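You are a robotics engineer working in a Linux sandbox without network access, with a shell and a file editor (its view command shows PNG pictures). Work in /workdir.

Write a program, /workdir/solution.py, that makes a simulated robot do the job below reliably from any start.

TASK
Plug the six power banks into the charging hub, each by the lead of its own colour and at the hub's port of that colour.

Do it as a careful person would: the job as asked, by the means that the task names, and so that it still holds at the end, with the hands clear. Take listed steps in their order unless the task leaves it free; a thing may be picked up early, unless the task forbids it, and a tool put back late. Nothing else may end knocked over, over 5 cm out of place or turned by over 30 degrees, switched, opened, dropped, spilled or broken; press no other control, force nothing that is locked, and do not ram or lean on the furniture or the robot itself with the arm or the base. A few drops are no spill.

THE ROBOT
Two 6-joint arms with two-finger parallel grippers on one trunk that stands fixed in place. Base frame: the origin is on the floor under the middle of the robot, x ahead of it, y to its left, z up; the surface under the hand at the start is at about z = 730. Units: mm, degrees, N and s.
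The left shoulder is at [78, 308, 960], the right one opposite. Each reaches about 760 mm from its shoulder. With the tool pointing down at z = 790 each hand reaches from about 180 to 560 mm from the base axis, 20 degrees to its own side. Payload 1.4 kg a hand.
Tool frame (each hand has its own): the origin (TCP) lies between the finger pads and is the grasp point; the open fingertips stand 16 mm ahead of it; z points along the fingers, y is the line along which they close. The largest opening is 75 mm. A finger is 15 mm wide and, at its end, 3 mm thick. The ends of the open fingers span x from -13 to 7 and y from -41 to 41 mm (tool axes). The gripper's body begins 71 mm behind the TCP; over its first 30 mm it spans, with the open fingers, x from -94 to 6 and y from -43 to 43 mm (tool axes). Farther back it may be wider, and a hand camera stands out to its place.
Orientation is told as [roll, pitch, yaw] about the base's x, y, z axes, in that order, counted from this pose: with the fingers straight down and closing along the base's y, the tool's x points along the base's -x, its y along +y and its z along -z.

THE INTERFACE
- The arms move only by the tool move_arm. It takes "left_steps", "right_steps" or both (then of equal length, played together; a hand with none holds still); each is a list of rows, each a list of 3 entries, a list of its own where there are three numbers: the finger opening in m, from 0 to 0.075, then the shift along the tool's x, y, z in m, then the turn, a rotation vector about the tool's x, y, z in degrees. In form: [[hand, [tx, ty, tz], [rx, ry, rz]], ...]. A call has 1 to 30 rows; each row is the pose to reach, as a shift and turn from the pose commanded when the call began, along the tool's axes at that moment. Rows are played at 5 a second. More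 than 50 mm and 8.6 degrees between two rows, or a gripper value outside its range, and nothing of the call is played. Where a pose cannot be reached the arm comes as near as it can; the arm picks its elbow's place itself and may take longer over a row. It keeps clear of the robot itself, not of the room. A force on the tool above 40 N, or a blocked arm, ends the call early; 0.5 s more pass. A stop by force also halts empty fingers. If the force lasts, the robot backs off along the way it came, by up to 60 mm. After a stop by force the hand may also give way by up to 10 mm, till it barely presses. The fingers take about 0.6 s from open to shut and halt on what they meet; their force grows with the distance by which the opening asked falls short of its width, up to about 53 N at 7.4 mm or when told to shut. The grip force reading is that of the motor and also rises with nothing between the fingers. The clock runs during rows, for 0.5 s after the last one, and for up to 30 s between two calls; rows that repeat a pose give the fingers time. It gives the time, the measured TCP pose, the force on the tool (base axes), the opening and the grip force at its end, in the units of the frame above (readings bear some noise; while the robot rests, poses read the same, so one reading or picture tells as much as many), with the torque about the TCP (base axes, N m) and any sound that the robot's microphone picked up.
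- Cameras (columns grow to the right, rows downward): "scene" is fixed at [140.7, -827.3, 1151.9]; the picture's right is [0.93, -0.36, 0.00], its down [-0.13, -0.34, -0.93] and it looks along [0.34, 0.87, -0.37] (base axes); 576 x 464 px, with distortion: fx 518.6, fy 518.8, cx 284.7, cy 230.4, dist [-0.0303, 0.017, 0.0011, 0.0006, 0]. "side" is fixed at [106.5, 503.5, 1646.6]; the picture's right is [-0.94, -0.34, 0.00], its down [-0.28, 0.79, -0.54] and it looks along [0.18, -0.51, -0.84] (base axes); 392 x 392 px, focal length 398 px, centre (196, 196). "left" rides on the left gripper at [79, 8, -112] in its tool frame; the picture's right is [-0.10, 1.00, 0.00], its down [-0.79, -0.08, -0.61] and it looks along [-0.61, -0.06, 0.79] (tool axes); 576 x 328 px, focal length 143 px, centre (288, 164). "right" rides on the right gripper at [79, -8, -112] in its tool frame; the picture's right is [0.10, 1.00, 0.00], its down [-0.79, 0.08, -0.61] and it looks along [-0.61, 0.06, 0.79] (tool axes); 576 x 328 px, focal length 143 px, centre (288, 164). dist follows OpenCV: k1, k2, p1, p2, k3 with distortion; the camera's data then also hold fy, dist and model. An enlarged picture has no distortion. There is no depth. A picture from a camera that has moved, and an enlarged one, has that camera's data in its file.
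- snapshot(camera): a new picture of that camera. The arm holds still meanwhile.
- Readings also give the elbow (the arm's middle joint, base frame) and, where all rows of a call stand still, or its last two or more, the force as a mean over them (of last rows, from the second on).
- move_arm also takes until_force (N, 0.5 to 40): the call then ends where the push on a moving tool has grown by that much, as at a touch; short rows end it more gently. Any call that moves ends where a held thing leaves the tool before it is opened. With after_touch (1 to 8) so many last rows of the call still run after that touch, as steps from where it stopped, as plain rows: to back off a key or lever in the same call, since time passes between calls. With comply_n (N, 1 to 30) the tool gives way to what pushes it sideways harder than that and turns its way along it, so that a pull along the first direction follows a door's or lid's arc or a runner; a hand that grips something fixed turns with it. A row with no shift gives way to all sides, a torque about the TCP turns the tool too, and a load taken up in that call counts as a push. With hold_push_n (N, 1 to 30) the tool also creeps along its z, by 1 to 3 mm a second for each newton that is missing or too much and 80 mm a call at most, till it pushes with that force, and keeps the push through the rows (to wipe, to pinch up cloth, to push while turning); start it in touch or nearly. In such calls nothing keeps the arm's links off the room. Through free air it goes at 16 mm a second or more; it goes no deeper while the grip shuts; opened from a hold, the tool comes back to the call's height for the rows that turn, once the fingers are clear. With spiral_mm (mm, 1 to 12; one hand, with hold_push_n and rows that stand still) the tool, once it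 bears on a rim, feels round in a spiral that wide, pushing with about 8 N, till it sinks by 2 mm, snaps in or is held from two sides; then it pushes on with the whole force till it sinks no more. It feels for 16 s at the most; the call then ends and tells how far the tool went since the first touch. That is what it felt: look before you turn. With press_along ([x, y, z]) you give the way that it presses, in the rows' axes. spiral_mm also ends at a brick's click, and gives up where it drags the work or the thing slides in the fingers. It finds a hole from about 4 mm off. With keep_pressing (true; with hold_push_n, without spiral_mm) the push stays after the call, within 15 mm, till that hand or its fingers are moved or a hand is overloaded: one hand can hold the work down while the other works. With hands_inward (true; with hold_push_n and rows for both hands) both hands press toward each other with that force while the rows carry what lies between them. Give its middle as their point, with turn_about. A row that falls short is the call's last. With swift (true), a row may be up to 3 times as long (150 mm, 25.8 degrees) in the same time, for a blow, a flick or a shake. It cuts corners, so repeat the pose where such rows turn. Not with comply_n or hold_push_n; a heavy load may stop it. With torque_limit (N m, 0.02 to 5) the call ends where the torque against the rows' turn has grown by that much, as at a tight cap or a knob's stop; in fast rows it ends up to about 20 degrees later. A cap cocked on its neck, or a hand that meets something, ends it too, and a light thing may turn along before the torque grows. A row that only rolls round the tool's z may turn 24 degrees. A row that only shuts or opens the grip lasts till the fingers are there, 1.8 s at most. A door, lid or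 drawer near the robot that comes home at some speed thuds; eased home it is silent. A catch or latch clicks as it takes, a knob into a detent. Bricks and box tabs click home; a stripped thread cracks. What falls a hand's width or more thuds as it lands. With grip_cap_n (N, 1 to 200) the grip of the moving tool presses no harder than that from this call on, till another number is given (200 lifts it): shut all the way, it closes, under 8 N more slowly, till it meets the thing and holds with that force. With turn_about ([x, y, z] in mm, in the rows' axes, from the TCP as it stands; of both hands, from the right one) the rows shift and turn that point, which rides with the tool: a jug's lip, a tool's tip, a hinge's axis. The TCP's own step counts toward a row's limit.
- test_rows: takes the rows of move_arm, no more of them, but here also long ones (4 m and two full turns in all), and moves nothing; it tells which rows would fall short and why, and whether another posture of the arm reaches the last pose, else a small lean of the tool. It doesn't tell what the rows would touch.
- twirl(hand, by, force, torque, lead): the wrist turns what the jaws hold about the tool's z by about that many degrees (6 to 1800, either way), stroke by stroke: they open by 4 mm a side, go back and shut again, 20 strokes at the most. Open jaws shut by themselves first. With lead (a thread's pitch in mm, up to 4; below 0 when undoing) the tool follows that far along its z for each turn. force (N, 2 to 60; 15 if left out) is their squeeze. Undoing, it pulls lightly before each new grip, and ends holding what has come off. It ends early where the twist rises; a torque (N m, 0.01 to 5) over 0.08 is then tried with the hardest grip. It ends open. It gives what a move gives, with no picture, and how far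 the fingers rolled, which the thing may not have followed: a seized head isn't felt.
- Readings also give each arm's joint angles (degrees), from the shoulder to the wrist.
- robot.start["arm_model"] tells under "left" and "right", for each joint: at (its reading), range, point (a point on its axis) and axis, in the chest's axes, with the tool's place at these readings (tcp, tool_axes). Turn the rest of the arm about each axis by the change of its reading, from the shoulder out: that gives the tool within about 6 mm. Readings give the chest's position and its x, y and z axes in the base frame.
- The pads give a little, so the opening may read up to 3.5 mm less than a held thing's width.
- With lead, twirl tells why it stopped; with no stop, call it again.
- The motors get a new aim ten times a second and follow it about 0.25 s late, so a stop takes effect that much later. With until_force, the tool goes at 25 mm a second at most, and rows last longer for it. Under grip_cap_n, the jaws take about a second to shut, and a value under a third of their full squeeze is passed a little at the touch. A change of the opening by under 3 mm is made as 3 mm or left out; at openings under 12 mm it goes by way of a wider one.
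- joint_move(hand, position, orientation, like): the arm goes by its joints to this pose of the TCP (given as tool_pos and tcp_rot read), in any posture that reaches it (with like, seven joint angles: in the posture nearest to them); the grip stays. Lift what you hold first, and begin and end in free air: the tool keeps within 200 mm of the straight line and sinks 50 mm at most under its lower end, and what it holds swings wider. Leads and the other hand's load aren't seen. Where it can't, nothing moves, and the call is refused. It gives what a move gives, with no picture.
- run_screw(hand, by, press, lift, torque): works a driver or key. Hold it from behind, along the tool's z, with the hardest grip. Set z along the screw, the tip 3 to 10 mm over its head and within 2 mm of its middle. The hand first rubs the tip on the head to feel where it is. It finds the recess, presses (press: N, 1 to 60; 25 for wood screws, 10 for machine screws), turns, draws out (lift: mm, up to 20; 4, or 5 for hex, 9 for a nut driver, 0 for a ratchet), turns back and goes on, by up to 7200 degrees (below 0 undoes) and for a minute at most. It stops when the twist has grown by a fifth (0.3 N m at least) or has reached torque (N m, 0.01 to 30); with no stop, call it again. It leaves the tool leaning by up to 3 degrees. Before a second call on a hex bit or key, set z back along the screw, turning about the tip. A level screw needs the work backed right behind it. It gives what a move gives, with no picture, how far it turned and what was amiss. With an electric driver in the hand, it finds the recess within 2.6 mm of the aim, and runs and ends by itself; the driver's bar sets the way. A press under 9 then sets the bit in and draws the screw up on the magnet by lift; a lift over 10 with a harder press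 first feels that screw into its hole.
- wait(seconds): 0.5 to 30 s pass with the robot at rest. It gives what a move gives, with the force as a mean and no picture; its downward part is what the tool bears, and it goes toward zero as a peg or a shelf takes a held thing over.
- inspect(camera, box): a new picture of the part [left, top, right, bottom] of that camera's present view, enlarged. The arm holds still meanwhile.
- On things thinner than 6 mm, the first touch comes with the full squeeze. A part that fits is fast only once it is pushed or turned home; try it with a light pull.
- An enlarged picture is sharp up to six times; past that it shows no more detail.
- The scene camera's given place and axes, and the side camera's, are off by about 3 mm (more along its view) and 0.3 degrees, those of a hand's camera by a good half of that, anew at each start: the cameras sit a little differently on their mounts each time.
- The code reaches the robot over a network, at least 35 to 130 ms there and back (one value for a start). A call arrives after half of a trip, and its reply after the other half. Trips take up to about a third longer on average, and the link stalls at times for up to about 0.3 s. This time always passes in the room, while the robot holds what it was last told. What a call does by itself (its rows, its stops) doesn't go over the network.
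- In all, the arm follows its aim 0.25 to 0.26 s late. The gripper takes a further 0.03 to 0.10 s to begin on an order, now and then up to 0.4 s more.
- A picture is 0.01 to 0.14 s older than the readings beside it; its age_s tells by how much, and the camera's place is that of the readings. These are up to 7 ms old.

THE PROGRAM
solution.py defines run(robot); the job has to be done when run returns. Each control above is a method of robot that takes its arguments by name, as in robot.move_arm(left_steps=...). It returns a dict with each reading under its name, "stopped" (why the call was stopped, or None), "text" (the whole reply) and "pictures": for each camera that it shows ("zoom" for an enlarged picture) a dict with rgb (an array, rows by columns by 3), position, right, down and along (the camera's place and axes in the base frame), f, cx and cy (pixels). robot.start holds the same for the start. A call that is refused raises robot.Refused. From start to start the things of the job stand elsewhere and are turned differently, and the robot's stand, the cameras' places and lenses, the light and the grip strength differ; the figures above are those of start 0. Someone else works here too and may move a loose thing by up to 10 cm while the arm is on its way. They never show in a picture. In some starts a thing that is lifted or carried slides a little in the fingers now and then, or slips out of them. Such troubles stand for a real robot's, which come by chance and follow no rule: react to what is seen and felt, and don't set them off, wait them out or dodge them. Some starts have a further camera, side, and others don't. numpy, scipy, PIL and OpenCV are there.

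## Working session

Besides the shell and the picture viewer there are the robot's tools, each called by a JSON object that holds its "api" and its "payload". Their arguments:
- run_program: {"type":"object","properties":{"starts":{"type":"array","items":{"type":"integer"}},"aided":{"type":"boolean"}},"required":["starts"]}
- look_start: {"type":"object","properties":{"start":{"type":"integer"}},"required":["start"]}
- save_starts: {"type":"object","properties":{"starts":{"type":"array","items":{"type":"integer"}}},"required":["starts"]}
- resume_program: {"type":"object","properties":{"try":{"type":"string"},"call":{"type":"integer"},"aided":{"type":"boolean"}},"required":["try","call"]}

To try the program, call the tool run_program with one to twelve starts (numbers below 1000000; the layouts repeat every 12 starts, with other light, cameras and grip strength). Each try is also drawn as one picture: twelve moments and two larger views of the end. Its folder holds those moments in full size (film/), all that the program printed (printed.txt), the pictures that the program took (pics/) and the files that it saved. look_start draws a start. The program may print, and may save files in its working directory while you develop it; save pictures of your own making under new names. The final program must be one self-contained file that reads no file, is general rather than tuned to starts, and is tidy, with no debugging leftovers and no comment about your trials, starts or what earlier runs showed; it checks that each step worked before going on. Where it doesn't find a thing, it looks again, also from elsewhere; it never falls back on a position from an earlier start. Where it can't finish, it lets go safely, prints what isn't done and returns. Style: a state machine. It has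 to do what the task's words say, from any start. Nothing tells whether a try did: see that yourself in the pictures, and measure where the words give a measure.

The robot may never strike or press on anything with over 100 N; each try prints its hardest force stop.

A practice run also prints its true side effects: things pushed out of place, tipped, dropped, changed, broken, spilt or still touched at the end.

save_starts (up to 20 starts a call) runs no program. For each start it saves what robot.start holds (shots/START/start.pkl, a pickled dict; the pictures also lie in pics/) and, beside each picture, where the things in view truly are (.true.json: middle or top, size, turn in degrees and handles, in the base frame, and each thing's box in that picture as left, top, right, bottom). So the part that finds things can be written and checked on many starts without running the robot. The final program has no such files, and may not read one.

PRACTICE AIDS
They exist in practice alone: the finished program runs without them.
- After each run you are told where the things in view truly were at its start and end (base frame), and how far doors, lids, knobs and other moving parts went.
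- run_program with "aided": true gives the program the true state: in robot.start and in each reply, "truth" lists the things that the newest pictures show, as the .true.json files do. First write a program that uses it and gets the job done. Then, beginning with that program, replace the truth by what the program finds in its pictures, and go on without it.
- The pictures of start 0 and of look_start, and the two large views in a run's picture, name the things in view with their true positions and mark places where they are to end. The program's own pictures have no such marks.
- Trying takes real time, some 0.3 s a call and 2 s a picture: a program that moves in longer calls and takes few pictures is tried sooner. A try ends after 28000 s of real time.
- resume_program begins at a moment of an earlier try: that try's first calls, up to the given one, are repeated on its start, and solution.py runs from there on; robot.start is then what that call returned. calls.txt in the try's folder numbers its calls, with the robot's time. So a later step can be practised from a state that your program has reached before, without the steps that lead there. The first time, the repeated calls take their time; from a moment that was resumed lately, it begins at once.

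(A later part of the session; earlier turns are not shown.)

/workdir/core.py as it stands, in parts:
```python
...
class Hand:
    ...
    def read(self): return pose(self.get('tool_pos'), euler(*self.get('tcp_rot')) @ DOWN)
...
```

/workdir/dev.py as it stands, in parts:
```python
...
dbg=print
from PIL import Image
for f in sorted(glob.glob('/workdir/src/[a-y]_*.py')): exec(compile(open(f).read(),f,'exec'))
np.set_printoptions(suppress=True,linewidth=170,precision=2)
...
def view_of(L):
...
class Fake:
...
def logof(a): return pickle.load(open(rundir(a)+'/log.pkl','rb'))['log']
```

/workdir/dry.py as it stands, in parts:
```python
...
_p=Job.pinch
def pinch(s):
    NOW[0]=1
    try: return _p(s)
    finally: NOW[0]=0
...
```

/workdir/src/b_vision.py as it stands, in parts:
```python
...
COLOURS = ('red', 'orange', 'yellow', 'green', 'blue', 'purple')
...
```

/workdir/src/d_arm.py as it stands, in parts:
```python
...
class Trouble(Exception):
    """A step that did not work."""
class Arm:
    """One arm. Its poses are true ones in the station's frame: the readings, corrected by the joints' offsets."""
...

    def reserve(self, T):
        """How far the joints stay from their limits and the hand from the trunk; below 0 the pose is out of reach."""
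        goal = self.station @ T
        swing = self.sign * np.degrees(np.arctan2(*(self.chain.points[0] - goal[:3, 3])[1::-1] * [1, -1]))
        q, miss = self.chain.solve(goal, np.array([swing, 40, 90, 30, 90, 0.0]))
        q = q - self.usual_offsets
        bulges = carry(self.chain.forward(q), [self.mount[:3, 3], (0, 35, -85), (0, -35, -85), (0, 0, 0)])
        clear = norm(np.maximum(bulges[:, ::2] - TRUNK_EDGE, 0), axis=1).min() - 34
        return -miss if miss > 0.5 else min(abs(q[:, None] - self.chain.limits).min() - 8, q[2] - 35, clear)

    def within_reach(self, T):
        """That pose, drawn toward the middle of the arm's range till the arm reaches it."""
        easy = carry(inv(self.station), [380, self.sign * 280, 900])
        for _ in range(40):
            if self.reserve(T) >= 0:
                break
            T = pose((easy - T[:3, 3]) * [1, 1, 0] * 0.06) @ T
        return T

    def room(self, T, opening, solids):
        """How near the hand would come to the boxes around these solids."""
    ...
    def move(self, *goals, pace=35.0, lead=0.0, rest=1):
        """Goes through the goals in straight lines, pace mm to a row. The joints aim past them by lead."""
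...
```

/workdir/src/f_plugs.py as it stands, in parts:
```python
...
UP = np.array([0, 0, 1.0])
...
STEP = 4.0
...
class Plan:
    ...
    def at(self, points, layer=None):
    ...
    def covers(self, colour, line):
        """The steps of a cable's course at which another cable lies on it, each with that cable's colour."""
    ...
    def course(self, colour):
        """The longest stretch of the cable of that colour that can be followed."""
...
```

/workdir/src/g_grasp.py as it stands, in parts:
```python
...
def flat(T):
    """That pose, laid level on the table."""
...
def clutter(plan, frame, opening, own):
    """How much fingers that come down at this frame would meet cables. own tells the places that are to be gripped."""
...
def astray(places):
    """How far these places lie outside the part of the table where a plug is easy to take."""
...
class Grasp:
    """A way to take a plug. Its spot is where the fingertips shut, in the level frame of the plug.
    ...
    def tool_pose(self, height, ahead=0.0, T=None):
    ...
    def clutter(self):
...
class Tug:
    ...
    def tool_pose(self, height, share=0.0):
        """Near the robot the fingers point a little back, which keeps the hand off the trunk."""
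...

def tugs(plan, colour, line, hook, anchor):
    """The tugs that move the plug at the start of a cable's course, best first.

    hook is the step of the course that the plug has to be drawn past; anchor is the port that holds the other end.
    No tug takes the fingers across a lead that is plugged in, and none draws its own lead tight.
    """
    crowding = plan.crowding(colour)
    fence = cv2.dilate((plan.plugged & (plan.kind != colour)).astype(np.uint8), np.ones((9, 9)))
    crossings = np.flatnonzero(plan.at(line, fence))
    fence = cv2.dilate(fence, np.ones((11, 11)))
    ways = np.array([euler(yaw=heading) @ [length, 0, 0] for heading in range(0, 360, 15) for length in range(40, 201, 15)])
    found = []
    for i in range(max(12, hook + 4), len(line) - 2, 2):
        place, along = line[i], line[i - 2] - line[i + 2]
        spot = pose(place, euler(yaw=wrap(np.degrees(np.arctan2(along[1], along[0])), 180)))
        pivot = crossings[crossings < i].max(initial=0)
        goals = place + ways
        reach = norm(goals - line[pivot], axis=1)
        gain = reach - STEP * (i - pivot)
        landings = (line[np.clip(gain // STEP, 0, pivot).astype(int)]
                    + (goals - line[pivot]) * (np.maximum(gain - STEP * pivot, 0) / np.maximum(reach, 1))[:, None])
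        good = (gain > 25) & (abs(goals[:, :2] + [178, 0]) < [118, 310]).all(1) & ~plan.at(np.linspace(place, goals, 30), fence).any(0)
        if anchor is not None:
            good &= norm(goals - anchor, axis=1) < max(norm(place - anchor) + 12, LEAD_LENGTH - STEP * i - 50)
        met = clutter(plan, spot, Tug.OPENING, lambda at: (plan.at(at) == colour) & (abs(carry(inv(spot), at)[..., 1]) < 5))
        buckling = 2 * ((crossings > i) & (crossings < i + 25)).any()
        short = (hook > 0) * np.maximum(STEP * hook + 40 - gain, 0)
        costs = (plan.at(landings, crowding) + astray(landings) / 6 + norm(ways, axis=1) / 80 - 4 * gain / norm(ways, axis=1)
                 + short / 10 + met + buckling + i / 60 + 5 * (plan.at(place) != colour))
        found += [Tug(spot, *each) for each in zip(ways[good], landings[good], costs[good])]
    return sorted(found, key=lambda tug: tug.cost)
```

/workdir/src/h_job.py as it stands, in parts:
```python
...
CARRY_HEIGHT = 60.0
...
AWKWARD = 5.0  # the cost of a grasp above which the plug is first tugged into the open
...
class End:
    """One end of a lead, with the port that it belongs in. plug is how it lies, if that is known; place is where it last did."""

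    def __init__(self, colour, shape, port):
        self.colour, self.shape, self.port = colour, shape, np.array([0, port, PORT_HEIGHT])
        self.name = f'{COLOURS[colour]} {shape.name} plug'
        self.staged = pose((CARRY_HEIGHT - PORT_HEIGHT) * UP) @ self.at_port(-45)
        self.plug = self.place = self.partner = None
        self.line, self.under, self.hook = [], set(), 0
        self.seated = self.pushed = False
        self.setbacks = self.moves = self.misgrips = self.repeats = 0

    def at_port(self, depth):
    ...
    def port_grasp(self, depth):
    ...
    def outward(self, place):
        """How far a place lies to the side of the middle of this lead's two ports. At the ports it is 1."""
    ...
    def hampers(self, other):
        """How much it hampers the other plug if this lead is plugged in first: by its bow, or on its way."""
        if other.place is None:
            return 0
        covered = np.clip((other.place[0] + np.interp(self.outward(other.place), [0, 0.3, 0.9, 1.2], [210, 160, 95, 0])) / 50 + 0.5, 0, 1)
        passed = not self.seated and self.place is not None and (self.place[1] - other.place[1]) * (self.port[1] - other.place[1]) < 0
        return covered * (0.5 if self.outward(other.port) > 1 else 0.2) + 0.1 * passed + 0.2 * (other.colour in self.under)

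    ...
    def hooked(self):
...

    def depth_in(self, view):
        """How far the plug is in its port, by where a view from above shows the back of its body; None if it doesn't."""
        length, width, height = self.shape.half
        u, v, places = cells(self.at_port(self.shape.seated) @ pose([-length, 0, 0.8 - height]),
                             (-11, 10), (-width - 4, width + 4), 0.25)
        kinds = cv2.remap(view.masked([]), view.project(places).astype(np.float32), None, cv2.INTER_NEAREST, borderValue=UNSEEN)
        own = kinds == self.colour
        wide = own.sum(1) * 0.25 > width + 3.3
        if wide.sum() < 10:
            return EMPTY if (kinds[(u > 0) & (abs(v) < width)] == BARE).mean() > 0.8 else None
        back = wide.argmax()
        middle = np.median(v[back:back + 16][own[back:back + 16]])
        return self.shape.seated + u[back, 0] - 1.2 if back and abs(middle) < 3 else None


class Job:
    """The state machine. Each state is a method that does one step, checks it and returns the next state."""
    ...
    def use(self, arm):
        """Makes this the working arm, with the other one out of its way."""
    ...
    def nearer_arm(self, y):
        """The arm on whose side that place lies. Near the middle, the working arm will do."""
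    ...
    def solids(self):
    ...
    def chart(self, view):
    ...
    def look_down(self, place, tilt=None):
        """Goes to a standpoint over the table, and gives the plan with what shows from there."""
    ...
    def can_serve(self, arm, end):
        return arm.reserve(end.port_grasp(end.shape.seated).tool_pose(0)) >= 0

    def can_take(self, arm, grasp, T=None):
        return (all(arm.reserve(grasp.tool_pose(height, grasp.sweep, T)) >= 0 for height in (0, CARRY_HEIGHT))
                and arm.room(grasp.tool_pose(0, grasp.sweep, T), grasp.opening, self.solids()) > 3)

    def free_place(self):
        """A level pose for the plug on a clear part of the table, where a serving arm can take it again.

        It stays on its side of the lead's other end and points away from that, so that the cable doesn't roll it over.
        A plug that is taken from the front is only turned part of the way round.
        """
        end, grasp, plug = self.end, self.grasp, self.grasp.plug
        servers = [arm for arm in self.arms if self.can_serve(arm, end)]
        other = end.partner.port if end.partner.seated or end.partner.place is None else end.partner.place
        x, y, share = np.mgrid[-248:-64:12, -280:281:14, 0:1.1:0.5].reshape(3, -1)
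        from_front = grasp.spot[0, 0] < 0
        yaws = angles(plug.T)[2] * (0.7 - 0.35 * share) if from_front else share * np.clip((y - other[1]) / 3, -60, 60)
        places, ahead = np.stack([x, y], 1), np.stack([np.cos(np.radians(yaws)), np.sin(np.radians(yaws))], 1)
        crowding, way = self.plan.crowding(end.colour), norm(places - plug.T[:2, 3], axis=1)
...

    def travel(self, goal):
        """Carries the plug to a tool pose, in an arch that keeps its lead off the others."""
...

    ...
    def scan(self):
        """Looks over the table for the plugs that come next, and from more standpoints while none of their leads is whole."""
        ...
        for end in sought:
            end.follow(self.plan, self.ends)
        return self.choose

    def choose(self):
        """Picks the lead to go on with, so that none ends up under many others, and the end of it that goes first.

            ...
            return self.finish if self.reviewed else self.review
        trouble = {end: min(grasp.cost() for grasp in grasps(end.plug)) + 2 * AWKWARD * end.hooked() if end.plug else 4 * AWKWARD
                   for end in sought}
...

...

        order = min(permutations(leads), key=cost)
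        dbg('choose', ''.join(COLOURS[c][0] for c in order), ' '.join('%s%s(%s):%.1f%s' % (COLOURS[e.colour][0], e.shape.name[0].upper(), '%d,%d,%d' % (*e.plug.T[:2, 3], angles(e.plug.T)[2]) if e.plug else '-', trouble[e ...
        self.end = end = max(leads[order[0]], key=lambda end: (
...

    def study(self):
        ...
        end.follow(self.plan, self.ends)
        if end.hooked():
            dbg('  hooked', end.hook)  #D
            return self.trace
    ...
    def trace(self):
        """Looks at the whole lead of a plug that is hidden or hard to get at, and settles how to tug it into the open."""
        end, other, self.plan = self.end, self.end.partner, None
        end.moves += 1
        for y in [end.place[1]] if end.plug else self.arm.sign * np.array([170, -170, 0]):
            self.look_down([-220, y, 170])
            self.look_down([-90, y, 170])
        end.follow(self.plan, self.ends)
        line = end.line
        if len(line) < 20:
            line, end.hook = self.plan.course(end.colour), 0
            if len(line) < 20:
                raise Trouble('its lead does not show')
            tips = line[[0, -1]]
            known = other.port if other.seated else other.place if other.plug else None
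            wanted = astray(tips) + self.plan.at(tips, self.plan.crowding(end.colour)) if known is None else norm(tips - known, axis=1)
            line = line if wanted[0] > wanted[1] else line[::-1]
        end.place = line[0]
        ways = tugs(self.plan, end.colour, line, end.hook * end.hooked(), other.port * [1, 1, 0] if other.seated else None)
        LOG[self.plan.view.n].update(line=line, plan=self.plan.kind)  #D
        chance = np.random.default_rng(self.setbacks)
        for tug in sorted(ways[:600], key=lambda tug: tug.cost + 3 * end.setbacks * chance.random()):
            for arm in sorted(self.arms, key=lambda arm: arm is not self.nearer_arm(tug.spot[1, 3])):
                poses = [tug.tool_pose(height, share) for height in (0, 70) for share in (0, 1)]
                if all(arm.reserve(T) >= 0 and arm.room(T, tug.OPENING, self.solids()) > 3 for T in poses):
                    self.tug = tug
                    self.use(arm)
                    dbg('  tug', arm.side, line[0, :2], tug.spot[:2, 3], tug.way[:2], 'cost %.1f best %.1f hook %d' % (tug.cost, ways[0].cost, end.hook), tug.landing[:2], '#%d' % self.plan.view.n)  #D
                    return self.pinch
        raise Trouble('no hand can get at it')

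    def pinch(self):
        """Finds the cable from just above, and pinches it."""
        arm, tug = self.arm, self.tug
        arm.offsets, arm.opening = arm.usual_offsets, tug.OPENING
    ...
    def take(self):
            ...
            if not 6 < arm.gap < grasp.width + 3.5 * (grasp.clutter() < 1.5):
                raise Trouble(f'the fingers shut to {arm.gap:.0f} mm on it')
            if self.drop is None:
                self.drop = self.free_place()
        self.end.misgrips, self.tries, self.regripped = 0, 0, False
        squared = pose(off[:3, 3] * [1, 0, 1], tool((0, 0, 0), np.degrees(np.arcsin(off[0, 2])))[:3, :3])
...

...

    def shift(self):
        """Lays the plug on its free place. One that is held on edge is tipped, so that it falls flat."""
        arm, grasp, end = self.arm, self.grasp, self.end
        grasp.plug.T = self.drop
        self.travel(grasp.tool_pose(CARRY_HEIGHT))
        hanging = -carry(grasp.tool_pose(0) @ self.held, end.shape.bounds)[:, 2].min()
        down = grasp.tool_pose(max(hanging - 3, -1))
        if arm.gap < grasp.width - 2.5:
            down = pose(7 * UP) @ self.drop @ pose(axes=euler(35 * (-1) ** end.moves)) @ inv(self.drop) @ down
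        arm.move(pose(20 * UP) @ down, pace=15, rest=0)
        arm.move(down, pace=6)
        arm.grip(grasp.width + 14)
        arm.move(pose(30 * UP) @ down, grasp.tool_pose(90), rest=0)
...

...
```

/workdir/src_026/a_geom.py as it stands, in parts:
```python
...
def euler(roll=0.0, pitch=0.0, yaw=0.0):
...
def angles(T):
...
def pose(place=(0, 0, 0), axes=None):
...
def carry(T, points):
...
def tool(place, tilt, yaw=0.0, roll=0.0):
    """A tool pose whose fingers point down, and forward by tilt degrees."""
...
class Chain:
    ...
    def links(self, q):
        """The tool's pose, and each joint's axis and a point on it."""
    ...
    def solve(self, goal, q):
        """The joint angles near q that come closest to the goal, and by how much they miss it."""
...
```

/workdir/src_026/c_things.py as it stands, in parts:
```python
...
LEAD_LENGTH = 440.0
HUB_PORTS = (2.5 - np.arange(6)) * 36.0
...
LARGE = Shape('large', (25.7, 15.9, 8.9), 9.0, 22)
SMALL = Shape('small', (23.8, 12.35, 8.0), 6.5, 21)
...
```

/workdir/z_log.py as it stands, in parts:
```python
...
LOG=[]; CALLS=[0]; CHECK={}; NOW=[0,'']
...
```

View /workdir/v/m.png

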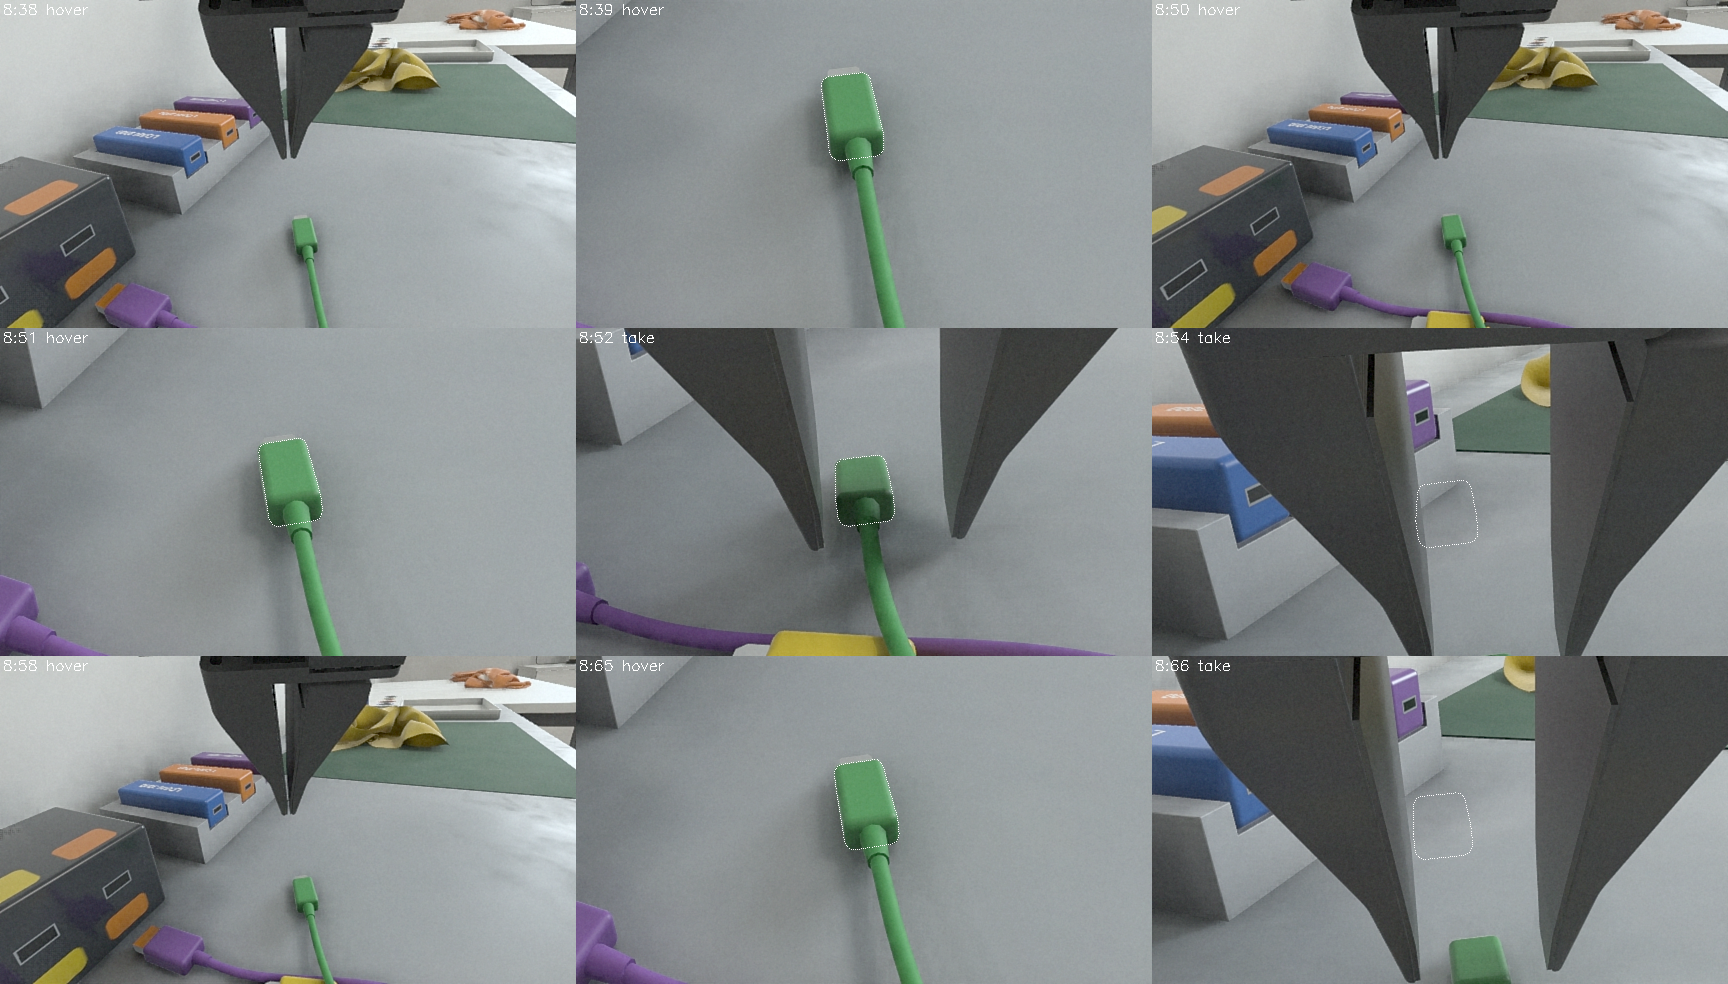

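```bash
cd /workdir && sed -n '132,150p' runs/030_start8/calls.txt | cut -c1-260
```

```text
132 172.7 s inspect
133 174.6 s move_arm
134 176.6 s move_arm
135 178.1 s move_arm
136 179.9 s move_arm
137 181.3 s move_arm
138 183.2 s move_arm
139 183.3 s inspect
140 185.0 s move_arm
141 185.1 s inspect
142 186.9 s move_arm
143 187.0 s inspect
144 188.6 s move_arm
145 190.2 s move_arm
146 193.5 s move_arm
147 195.5 s move_arm
148 195.6 s inspect
149 197.1 s move_arm
150 197.3 s inspect
```

```bash
cd /workdir && grep -h "SHORT" runs/030*/out.txt | cut -c10-230 | awk '!s[substr($0,1,60)]++' | head -24; python - <<'E'
from dev import *
L=logof('030_start2')
for i in (202,251,267,275,280,281,283,288,359,366): print(i,L[i]['side'],L[i]['tag'],L[i]['q'].round(0),L[i]['hand'][:3,3].round(0),angles(L[i]['hand']@tool((0,0,0),0)).round(0))
E
```

```text
arm can: row 1 (row 1: the arm would meet the robot's body; short by 13.0 mm and 0.0 degrees) [302.7 -58.7 815.6] [5.9 -31.3 -18.2]
arm can: row 2 (row 2: the arm would meet the robot's body; short by 7.0 mm and 0.0 degrees) [307.2 -70.2 811.4] [6.0 -31.4 -18.3]
rm can: row 3 (row 3: the arm would meet the robot's body; short by 8.0 mm and 8.0 degrees) [299.6 -111.4 795.3] [15.0 -28.9 -37.7]
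rm can: row 1 (row 1: the arm would meet the robot's body; short by 5.0 mm and 2.0 degrees) [299.9 -111.2 796.0] [15.4 -29.1 -37.8]
rm can: row 6 (row 6: the arm would meet the robot's body; short by 2.0 mm and 7.0 degrees) [312.2 -49.3 797.9] [1.9 -30.2 10.9]
rm can: row 2 (row 2: the arm would meet the robot's body; short by 7.0 mm and 6.0 degrees) [312.0 -52.8 797.3] [5.7 -30.9 5.9]
rm can: row 5 (row 5: the arm would meet the robot's body; short by 9.0 mm and 0.0 degrees) [313.3 -55.6 771.8] [5.6 -30.9 5.9]
202 right take [ 45.  53.  82.  17.  74. -32.] [419.  86. 759.] [ -3. -32.  82.]
251 left take [ 59.  53.  79.  52. 111. 100.] [301. -71. 753.] [  1. -21.  40.]
267 left take [ 65.  64.  61.  63. 120. 103.] [ 300. -109.  750.] [  1. -30.  36.]
275 left take [ 58.  44. 100.  17. 113.  50.] [321. -61. 747.] [ -0. -29.  -4.]
280 left hover [ 63.  48.  78.  59. 119. 100.] [298. -67. 803.] [  0. -29.  36.]
281 left hover [ 63.  48.  78.  59. 119. 100.] [298. -67. 803.] [  0. -29.  36.]
283 left take [ 61.  52.  82.  50. 112.  98.] [288. -73. 750.] [  1. -22.  36.]
288 left hover [ 62.  45.  81.  57. 119. 100.] [301. -61. 808.] [ -1. -29.  37.]
359 left take [52. 57. 75. 49. 90. 56.] [302. -64. 748.] [1. 1. 5.]
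366 left take [ 59.  47.  94.  20. 113.  49.] [330. -77. 748.] [  1. -29.  -6.]
```

```bash
cd /workdir && python - <<'E'
from dev import *
r=Fake(2); a=Arm(r,'left')
for p,o in (([302.7,-58.7,815.6],[5.9,-31.3,-18.2]),([299.6,-111.4,795.3],[15,-28.9,-37.7]),([312.2,-49.3,797.9],[1.9,-30.2,10.9]),([313.3,-55.6,771.8],[5.6,-30.9,5.9])):
    T=pose(p,euler(*o))@tool((0,0,0),0); q,m=a.chain.solve(T,np.array([58,44,100,17,113,50.])); P=a.chain.links(q)[2]
    print(q.round(0),round(m,2),P[2:].round(0).tolist(),'cam',carry(T,a.mount[:3,3]).round(0))
L=logof('030_start2')
for i in (251,267,275,280,288,359,366):
    print(i,a.chain.links(L[i]['q'])[2][2:].round(0).tolist(),carry(L[i]['hand'],a.mount[:3,3]).round(0))
E
grep -n "SHORT\|^> \|grasp" runs/030_start2/out.txt | sed -n '/@500/,/@719/p' | cut -c1-170 | head -30
```

```text
[ 62.  34. 101.  26. 116.  41.] 0.0 [[138.0, 153.0, 1180.0], [240.0, -38.0, 1050.0], [269.0, -93.0, 993.0], [270.0, -62.0, 950.0]] cam [182. -22. 871.]
[ 67.  46.  84.  31. 117.  28.] 0.0 [[144.0, 106.0, 1142.0], [233.0, -100.0, 1027.0], [257.0, -156.0, 970.0], [261.0, -124.0, 927.0]] cam [190. -53. 854.]
[ 60.  40.  94.  38. 119.  69.] 0.0 [[154.0, 136.0, 1163.0], [263.0, -54.0, 1037.0], [288.0, -97.0, 970.0], [286.0, -59.0, 933.0]] cam [189. -68. 856.]
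[ 61.  45.  91.  36. 121.  67.] 0.0 [[161.0, 118.0, 1145.0], [263.0, -68.0, 1010.0], [287.0, -111.0, 941.0], [286.0, -71.0, 906.0]] cam [189. -71. 828.]
251 [[178.0, 101.0, 1119.0], [291.0, -90.0, 998.0], [308.0, -119.0, 921.0], [297.0, -76.0, 891.0]] [ 209. -138.  830.]
267 [[168.0, 67.0, 1077.0], [268.0, -147.0, 989.0], [281.0, -174.0, 911.0], [278.0, -127.0, 885.0]] [ 195. -176.  807.]
275 [[167.0, 125.0, 1149.0], [267.0, -38.0, 984.0], [299.0, -89.0, 926.0], [296.0, -59.0, 883.0]] [199. -43. 807.]
280 [[159.0, 109.0, 1138.0], [266.0, -99.0, 1043.0], [281.0, -128.0, 966.0], [277.0, -83.0, 939.0]] [ 193. -134.  862.]
288 [[157.0, 117.0, 1146.0], [267.0, -89.0, 1049.0], [283.0, -119.0, 972.0], [279.0, -75.0, 944.0]] [ 196. -127.  868.]
359 [[210.0, 112.0, 1105.0], [349.0, -63.0, 988.0], [373.0, -93.0, 914.0], [348.0, -62.0, 879.0]] [225. -63. 862.]
366 [[172.0, 117.0, 1139.0], [275.0, -54.0, 985.0], [307.0, -106.0, 927.0], [305.0, -75.0, 884.0]] [208. -56. 808.]
215:> study red small plug @500 625s
217:  grasp right firm play 9 sweep 40 cost 5.0 first 5.0 snag 0 shove 4 drop [-212.0 -28.0] -15
223:   SHORT arm can: row 1 (row 1: the arm would meet the robot's body; short by 13.0 mm and 0.0 degrees) [302.7 -58.7 815.6] [5.9 -31.3 -18.2]
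224:   SHORT arm can: row 2 (row 2: the arm would meet the robot's body; short by 7.0 mm and 0.0 degrees) [307.2 -70.2 811.4] [6.0 -31.4 -18.3]
225:   SHORT arm can: row 1 (row 1: the arm would meet the robot's body; short by 16.0 mm and 0.0 degrees) [310.0 -81.1 808.2] [5.4 -31.3 -18.0]
226:> scan  @527 657s
228:> study red small plug @535 664s
230:  grasp left firm play 14 sweep 0 cost -0.0 first -0.0 snag 0 shove 0 
236:> scan  @555 690s
238:> study red small plug @557 692s
240:  grasp left firm play 14 sweep 0 cost 0.5 first 0.5 snag 0 shove 0 
243:> scan  @565 699s
245:> study red small plug @567 701s
247:  grasp left firm play 9 sweep 0 cost 0.6 first 2.2 snag 0 shove 0 
253:> scan  @588 726s
255:> study red small plug @590 728s
257:  grasp left firm play 14 sweep 0 cost -0.0 first -0.0 snag 0 shove 0 
266:> scan  @616 759s
268:> study red small plug @618 761s
270:  grasp left firm play 14 sweep 0 cost -0.0 first -0.0 snag 0 shove 0 
278:> scan  @641 790s
280:> study red small plug @643 792s
282:  grasp left firm play 14 sweep 0 cost -0.0 first -0.0 snag 0 shove 0 
287:   SHORT rm can: row 3 (row 3: the arm would meet the robot's body; short by 8.0 mm and 8.0 degrees) [299.6 -111.4 795.3] [15.0 -28.9 -37.7]
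288:   SHORT rm can: row 1 (row 1: the arm would meet the robot's body; short by 5.0 mm and 2.0 degrees) [299.9 -111.2 796.0] [15.4 -29.1 -37.8]
289:   SHORT rm can: row 1 (row 1: the arm would meet the robot's body; short by 6.0 mm and 7.0 degrees) [300.4 -110.8 796.1] [15.4 -29.1 -37.7]
290:> scan  @664 815s
292:> study red small plug @667 820s
294:  grasp right firm play 14 sweep 0 cost -0.0 first -0.0 snag 0 shove 0 drop [-212.0 -84.0] -34
299:> scan  @689 846s
```

```bash
cd /workdir && cat > ed.py <<'E'
def sub(f,a,b,n=1):
    s=open(f).read(); assert s.count(a)>=1,(f,a); assert n!=1 or s.count(a)==1,(f,a,s.count(a)); open(f,'w').write(s.replace(a,b))
def between(f,a,b,new):
    s=open(f).read(); i=s.index(a); j=s.index(b,i) if b else len(s); open(f,'w').write(s[:i]+new+s[j:])
A,B,C,D,E,F,G,H=['/workdir/src/'+n+'.py' for n in 'a_geom b_vision c_things d_arm e_survey f_plugs g_grasp h_job'.split()]
E
cp -r src src_030; python - <<'E'
from ed import *
sub(D,'''    def reserve(self, T):
        """How far the joints stay from their limits and the hand from the trunk; below 0 the pose is out of reach."""''','''    def reserve(self, T, bend=48):
        """How far the joints stay from their limits and the hand from the trunk; below 0 the pose is out of reach.

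        The elbow has to be bent that much, as a stretched arm is hard to place.
        """''')
sub(D,".min() - 34\n",".min() - 42\n"); sub(D,"q[2] - 35, clear","q[2] - bend, clear")
sub(H,"arm.reserve(end.port_grasp(end.shape.seated).tool_pose(0)) >= 0","arm.reserve(end.port_grasp(end.shape.seated).tool_pose(0), bend=35) >= 0")
between(H,"        return covered * (0.5","    def depth_in",'''        beneath = 0.5 + self.under[other.colour] / 100 if other.colour in self.under else 0
        return covered * (0.5 if self.outward(other.port) > 1 else 0.2) + 0.1 * passed + beneath

    def follow(self, plan, ends):
        """Follows the cable from the plug, and finds the last step at which each other lead lies on it.

        hook is the last of these where it would wrap round that lead and drag it along on the way to its port.
        """
        self.line = plan.follow(self.colour, flat(self.plug.T)) if self.plug else []
        self.under = {colour: step for step, colour in plan.covers(self.colour, self.line[:60]).items()}
        around = {end.colour for end in ends if end.seated and end.outward(self.port) < 1}
        self.hook = max((step for colour, step in self.under.items() if colour not in around and 4 < step < 45
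                         and norm(self.line[step] - self.port) > 200 and self.moves < 3), default=0)

''')
sub(H,"self.line, self.under, self.hook = [], set(), 0","self.line, self.under, self.hook, self.side = [], {}, 0, 1")
sub(H,'''        """How much it hampers the other plug if this lead is plugged in first: by its bow, or on its way."""''','''        """How much it hampers the other plug if this lead goes first: by its bow, on its way, or by lying beneath."""''')
sub(H,"if other.colour in self.under else 0","if other.colour in self.under and not self.seated else 0")
sub(H,"2 * AWKWARD * end.hooked()","2 * AWKWARD * (end.hook > 0)")
sub(H,"        if end.hooked():\n","        if end.hook:\n")
sub(H,"''.join(COLOURS[c][0] for c in e.under)","''.join(COLOURS[c][0] + str(n) for c, n in e.under.items())")
sub(H,"""            end.follow(self.plan, self.ends)
        return self.choose""","""            end.follow(self.plan, self.ends)
            if end.plug and end.partner.plug and end.partner in sought:
                end.side = np.sign(end.place[1] - end.partner.place[1])
        return self.choose""")
sub(H,'''    """One end of a lead, with the port that it belongs in. plug is how it lies, if that is known; place is where it last did."""''','''    """One end of a lead, with the port that it belongs in.

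    plug is how it lies, if that is known, and place is where it last did. side is where it lay of the other end.
    """''')
between(H,"    def free_place","    def travel",'''    def free_place(self, askew=False):
        """A level pose for the plug on a clear part of the table, where a serving arm can take it again.

        A plug lies flat only while its cable is at ease. So a loose lead is drawn along behind it, and the end of a
        plugged one is moved and turned little, unless it is askew: then it goes back to its own side of the other end.
        """
        end, grasp, plug = self.end, self.grasp, self.grasp.plug
        x, y, yaws = np.mgrid[-236:-64:12, -280:281:14, -120:121:20].reshape(3, -1)
        places, start, anchor = np.stack([x, y], 1), plug.T[:2, 3], end.partner.port[:2]
        if end.partner.seated:
            side = end.side if askew else np.sign(start[1] - anchor[1])
            easy = np.clip((y - anchor[1]) / 3, -60, 60) if askew else angles(plug.T)[2]
            strain = np.clip(4 - (y - anchor[1]) * side / 12, 0, 8) + np.maximum(norm(places - anchor, axis=1) - 330, 0) / 20
        else:
            bend = end.line[:55][-1, :2]
            easy = np.degrees(np.arctan2(y - bend[1], x - bend[0]))
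            strain = np.maximum(norm(start - bend) - 15 - norm(places - bend, axis=1), 0) / 15
        from_front = grasp.spot[0, 0] < 0
        crowding, ahead = self.plan.crowding(end.colour), np.stack([np.cos(np.radians(yaws)), np.sin(np.radians(yaws))], 1)
        costs = (self.plan.at(places, crowding) + self.plan.at(places + 20 * ahead, crowding) / 2 + strain
                 + norm(places - start, axis=1) / 120 + abs(yaws - (0 if from_front else easy)) / 50
                 + end.moves / 2 * np.random.default_rng(end.moves).random(len(x)))
        takers = [self.arm] if from_front else [arm for arm in self.arms if self.can_serve(arm, end)]
        near = np.any([arm.spans(places) for arm in takers], 0) & self.arm.spans(places)
        for i in sorted(np.flatnonzero(near), key=costs.item)[:2000]:
            place = pose([*places[i], plug.shape.half[2]], euler(yaw=yaws[i]))
            again = from_front or any(self.can_take(arm, Grasp(plug), pose(axes=euler()) @ place, 6) for arm in takers)
            if again and self.can_take(self.arm, grasp, place):
                return place
        return pose(plug.shape.half * UP) @ flat(plug.T)

''')
sub(H,"pose(axes=euler()) @ place, 6)","place, spare=5)")
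sub(H,"def can_take(self, arm, grasp, T=None):","def can_take(self, arm, grasp, T=None, spare=0):")
sub(H,"grasp.sweep, T)) >= 0 for height","grasp.sweep, T)) >= spare for height")
sub(D,"    def within_reach(self, T):",'''    def spans(self, places):
        """Which of these places on the table are near enough to the shoulder to be worth a try."""
        return norm(places - carry(inv(self.station), self.chain.points[0])[:2], axis=1) < 570

    def within_reach(self, T):''')
sub(H,"""            if self.drop is None:
                self.drop = self.free_place()
        off""" if 0 else """                raise Trouble(f'the fingers shut to {arm.gap:.0f} mm on it')
            if self.drop is None:
                self.drop = self.free_place()
""","""                raise Trouble(f'the fingers shut to {arm.gap:.0f} mm on it')
            self.drop = self.free_place(askew=True)
""")
between(H,"    def shift(self):","        hanging = -carry",'''    def shift(self):
        """Lays the plug on its free place, drawing its cable straight behind it.

        One that changes sides is first swung out wide, to undo the loop. One that is held on edge is tipped.
        """
        arm, grasp, end = self.arm, self.grasp, self.end
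        sides = np.sign(np.array([grasp.plug.T[1, 3], self.drop[1, 3]]) - end.partner.port[1])
        grasp.plug.T = self.drop
        if end.partner.seated and sides[0] != sides[1]:
            self.travel(arm.within_reach(pose([0, 120 * sides[1], 0]) @ grasp.tool_pose(CARRY_HEIGHT)))
        self.travel(arm.within_reach(pose(-25 * self.drop[:3, 0]) @ grasp.tool_pose(40)))
''')
sub(H,"arm.move(pose(20 * UP) @ down, pace=15, rest=0)","arm.move(pose(14 * UP) @ down, pace=15, rest=0)")
between(H,"        end, other, self.plan = self.end","    def pinch",'''        end, other, self.plan = self.end, self.end.partner, None
        for y in [end.place[1]] if end.plug else self.arm.sign * np.array([170, -170, 0]):
            self.look_down([-220, y, 170])
            self.look_down([-90, y, 170])
        end.follow(self.plan, self.ends)
        end.moves += 1
        if len(end.line) < 20:
            line, end.hook = self.plan.course(end.colour), 0
            if len(line) < 20:
                raise Trouble('its lead does not show')
            tips = line[[0, -1]]
            known = other.port if other.seated else other.place if other.plug else None
            wanted = astray(tips) + self.plan.at(tips, self.plan.crowding(end.colour)) if known is None else norm(tips - known, axis=1)
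            end.line = line if wanted[0] > wanted[1] else line[::-1]
        end.place = end.line[0]
        LOG[self.plan.view.n].update(line=end.line, plan=self.plan.kind)  #D
        ways = [tug for tug in tugs(self.plan, end)[:600] if tug.cost < 8 or not end.hook]
        chance = np.random.default_rng(self.setbacks)
        for tug in sorted(ways, key=lambda tug: tug.cost + min(end.setbacks, 3) * chance.random()):
            for arm in sorted(self.arms, key=lambda arm: arm is not self.nearer_arm(tug.spot[1, 3])):
                poses = [tug.tool_pose(height, share) for height in (0, 70) for share in (0, 1)]
                if all(arm.reserve(T) >= 0 and arm.room(T, tug.OPENING, self.solids()) > 3 for T in poses):
                    self.tug = tug
                    self.use(arm)
                    dbg('  tug', arm.side, end.line[0, :2], tug.spot[:2, 3], tug.way[:2], 'cost %.1f best %.1f hook %d' % (tug.cost, ways[0].cost, end.hook), tug.landing[:2], '#%d' % self.plan.view.n)  #D
                    return self.pinch
        if not end.hook:
            raise Trouble('no hand can get at it')
        end.moves += 2
        return self.study

''')
between(G,"def tugs(","    crowding = plan.crowding",'''def tugs(plan, end):
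    """The tugs that move the plug at the start of that end's line, best first. Each try asks for a longer one.

    No tug takes the fingers across a lead that is plugged in, draws its own lead tight, or shoves a plug ahead.
    """
    colour, line, other = end.colour, end.line, end.partner
    needed = STEP * end.hook + 40 if end.hook else 30 * min(end.moves, 5)
''')
sub(G,"max(12, hook + 4)","max(12, end.hook + 4)")
between(G,"        if anchor is not None:","        met = clutter(plan, spot",'''        for plug in [line[0]] + [other.place] * bool(other.plug and not other.seated):
            good &= norm(goals - plug, axis=1) > norm(place - plug) - 15
        if other.seated:
            good &= norm(goals - other.port, axis=1) < max(norm(place - other.port) + 12, LEAD_LENGTH - STEP * i - 50)
''')
sub(G,"        short = (hook > 0) * np.maximum(STEP * hook + 40 - gain, 0)\n","")
sub(G,"+ short / 10 +","+ np.maximum(needed - gain, 0) / 10 +")
sub(G,"[178, 0]) < [118, 310]","[175, 0]) < [115, 310]")
E
cat > e29.py <<'E'
# e29.py RUN.. : first choice on logged overview pictures
import dev
from dev import *
dev.dbg=lambda *a:print(*a); dev.mark=lambda *a:''
for r in sys.argv[1:]:
    L=logof(r); n=int(r.split('start')[1]); J=Job(Fake(n)); V=[view_of(l) for l in L[:16] if l['tag']=='scan']
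    for a in J.arms: a.station=L[16]['station']
    J.arm=J.arms[0]
    for port,c,b in zip(HUB_PORTS,(3,4,0,5,2,1),(220,-175,265,-265,175,-220)):
        p=End(c,LARGE,port),End(c,SMALL,b); p[0].partner,p[1].partner=p[::-1]; J.ends+=p
    it=iter(V+V[-1:]*20); J.look_down=lambda *a:J.chart(next(it))
    J.scan(); print(n,end=' '); J.choose()
E
python e29.py 030_start1 030_start2 030_start3 030_start8; time python dry.py
```

```text
1 choose brypgo gL(-142,-252,12):0.0 gS(-134,-284,12):-0.0 bL(-75,24,-19):0.0 bS(-61,65,-19):-0.0 rL(-59,195,-1):10.4o42 rS(-71,150,3):-0.0 pL(-86,-190,18):0.0 pS(-98,-148,18):-0.0 yL(-36,-39,-16):0.1 yS(-47,-80,-19):0.1 oL(-115,253,19):0.0r47 oS(-137,277,27):-0.0
2 choose pbyrog gL(-102,-243,-4):0.2 gS(-102,-287,-6):-0.0 bL(-91,29,23):0.5p58 bS(-107,73,15):10.6y36 rL(-72,196,19):0.0 rS(-56,155,19):-0.0 pL(-149,-154,-30):0.0 pS(-124,-115,-25):-0.0 yL(-27,51,-2):2.9b31 yS(-27,8,-5):10.0b26 oL(-159,210,-3):0.0 oS(-162,252,-3):0.7
3 choose brygpo gL(-53,-203,-16):0.0p58 gS(-65,-246,-19):0.2 bL(-27,31,5):0.0 bS(-32,74,4):-0.0 rL(-47,196,-38):1.0 rS(-74,162,-39):-0.0 pL(-89,-161,13):10.0g39 pS(-106,-107,9):10.0g36 yL(-44,-12,15):0.9 yS(-33,-54,11):2.8 oL(-118,244,22):12.9r26 oS(-135,284,22):10.0r35
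8 choose gpybro gL(-58,-149,3):0.2 gS(-55,-192,3):0.4 bL(-89,47,28):0.6 bS(-110,86,28):-0.0 rL(-50,232,-5):0.0 rS(-53,188,-3):-0.0 pL(-32,-87,2):0.1 pS(-34,-43,1):0.3 yL(-114,-49,14):10.8p33 yS(-102,-91,16):10.8p24 oL(-147,232,30):10.0r25 oS(-168,270,30):12.6r28
{'scan': 14, 'choose': 13, 'study': 13, 'T: it is not where it was seen': 3, 'recover': 9, 'hover': 6, 'descend': 4, 'take': 3, 'lift': 3, 'shift': 3, 'trace': 6, 'pinch': 6, 'pull': 5, 'T: its cable slipped out of th': 5, 'T: its cable is not where it w': 1}
real	0m30.651s
user	0m28.864s
sys	0m2.032s
```

```bash
cd /workdir && ls && wc -l src/*.py
```

```text
ba.pkl
core.py
dev.py
dry.py
e1.py
e10.py
e11.py
e12.py
e13.py
e14.py
e15.py
e16.py
e17.py
e18.py
e19.py
e2.py
e20.py
e21.py
e22.py
e23.py
e24.py
e25.py
e26.py
e27.py
e28.py
e29.py
e3.py
e4.py
e5.py
e6.py
e7.py
e8.py
e9.py
ed.py
fitlib.py
held020.pkl
hue.py
last.sh
lib0.py
mk.py
mk.sh
mkres.py
mont.py
pics
plot.py
pnp.pkl
r1.py
runs
shots
solution.py
src
src_020
src_023
src_026
src_030
src_old
start0
t1.py
t10.py
t11.py
t2.py
t3.py
t4.py
t5.py
t6.py
t7.py
t8.py
t9.py
v
vis0.py
x1.py
x2.py
x3.py
z_log.py
   86 src/a_geom.py
  205 src/b_vision.py
   70 src/c_things.py
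  159 src/d_arm.py
   65 src/e_survey.py
  184 src/f_plugs.py
  134 src/g_grasp.py
  713 src/h_job.py
 1616 total
```

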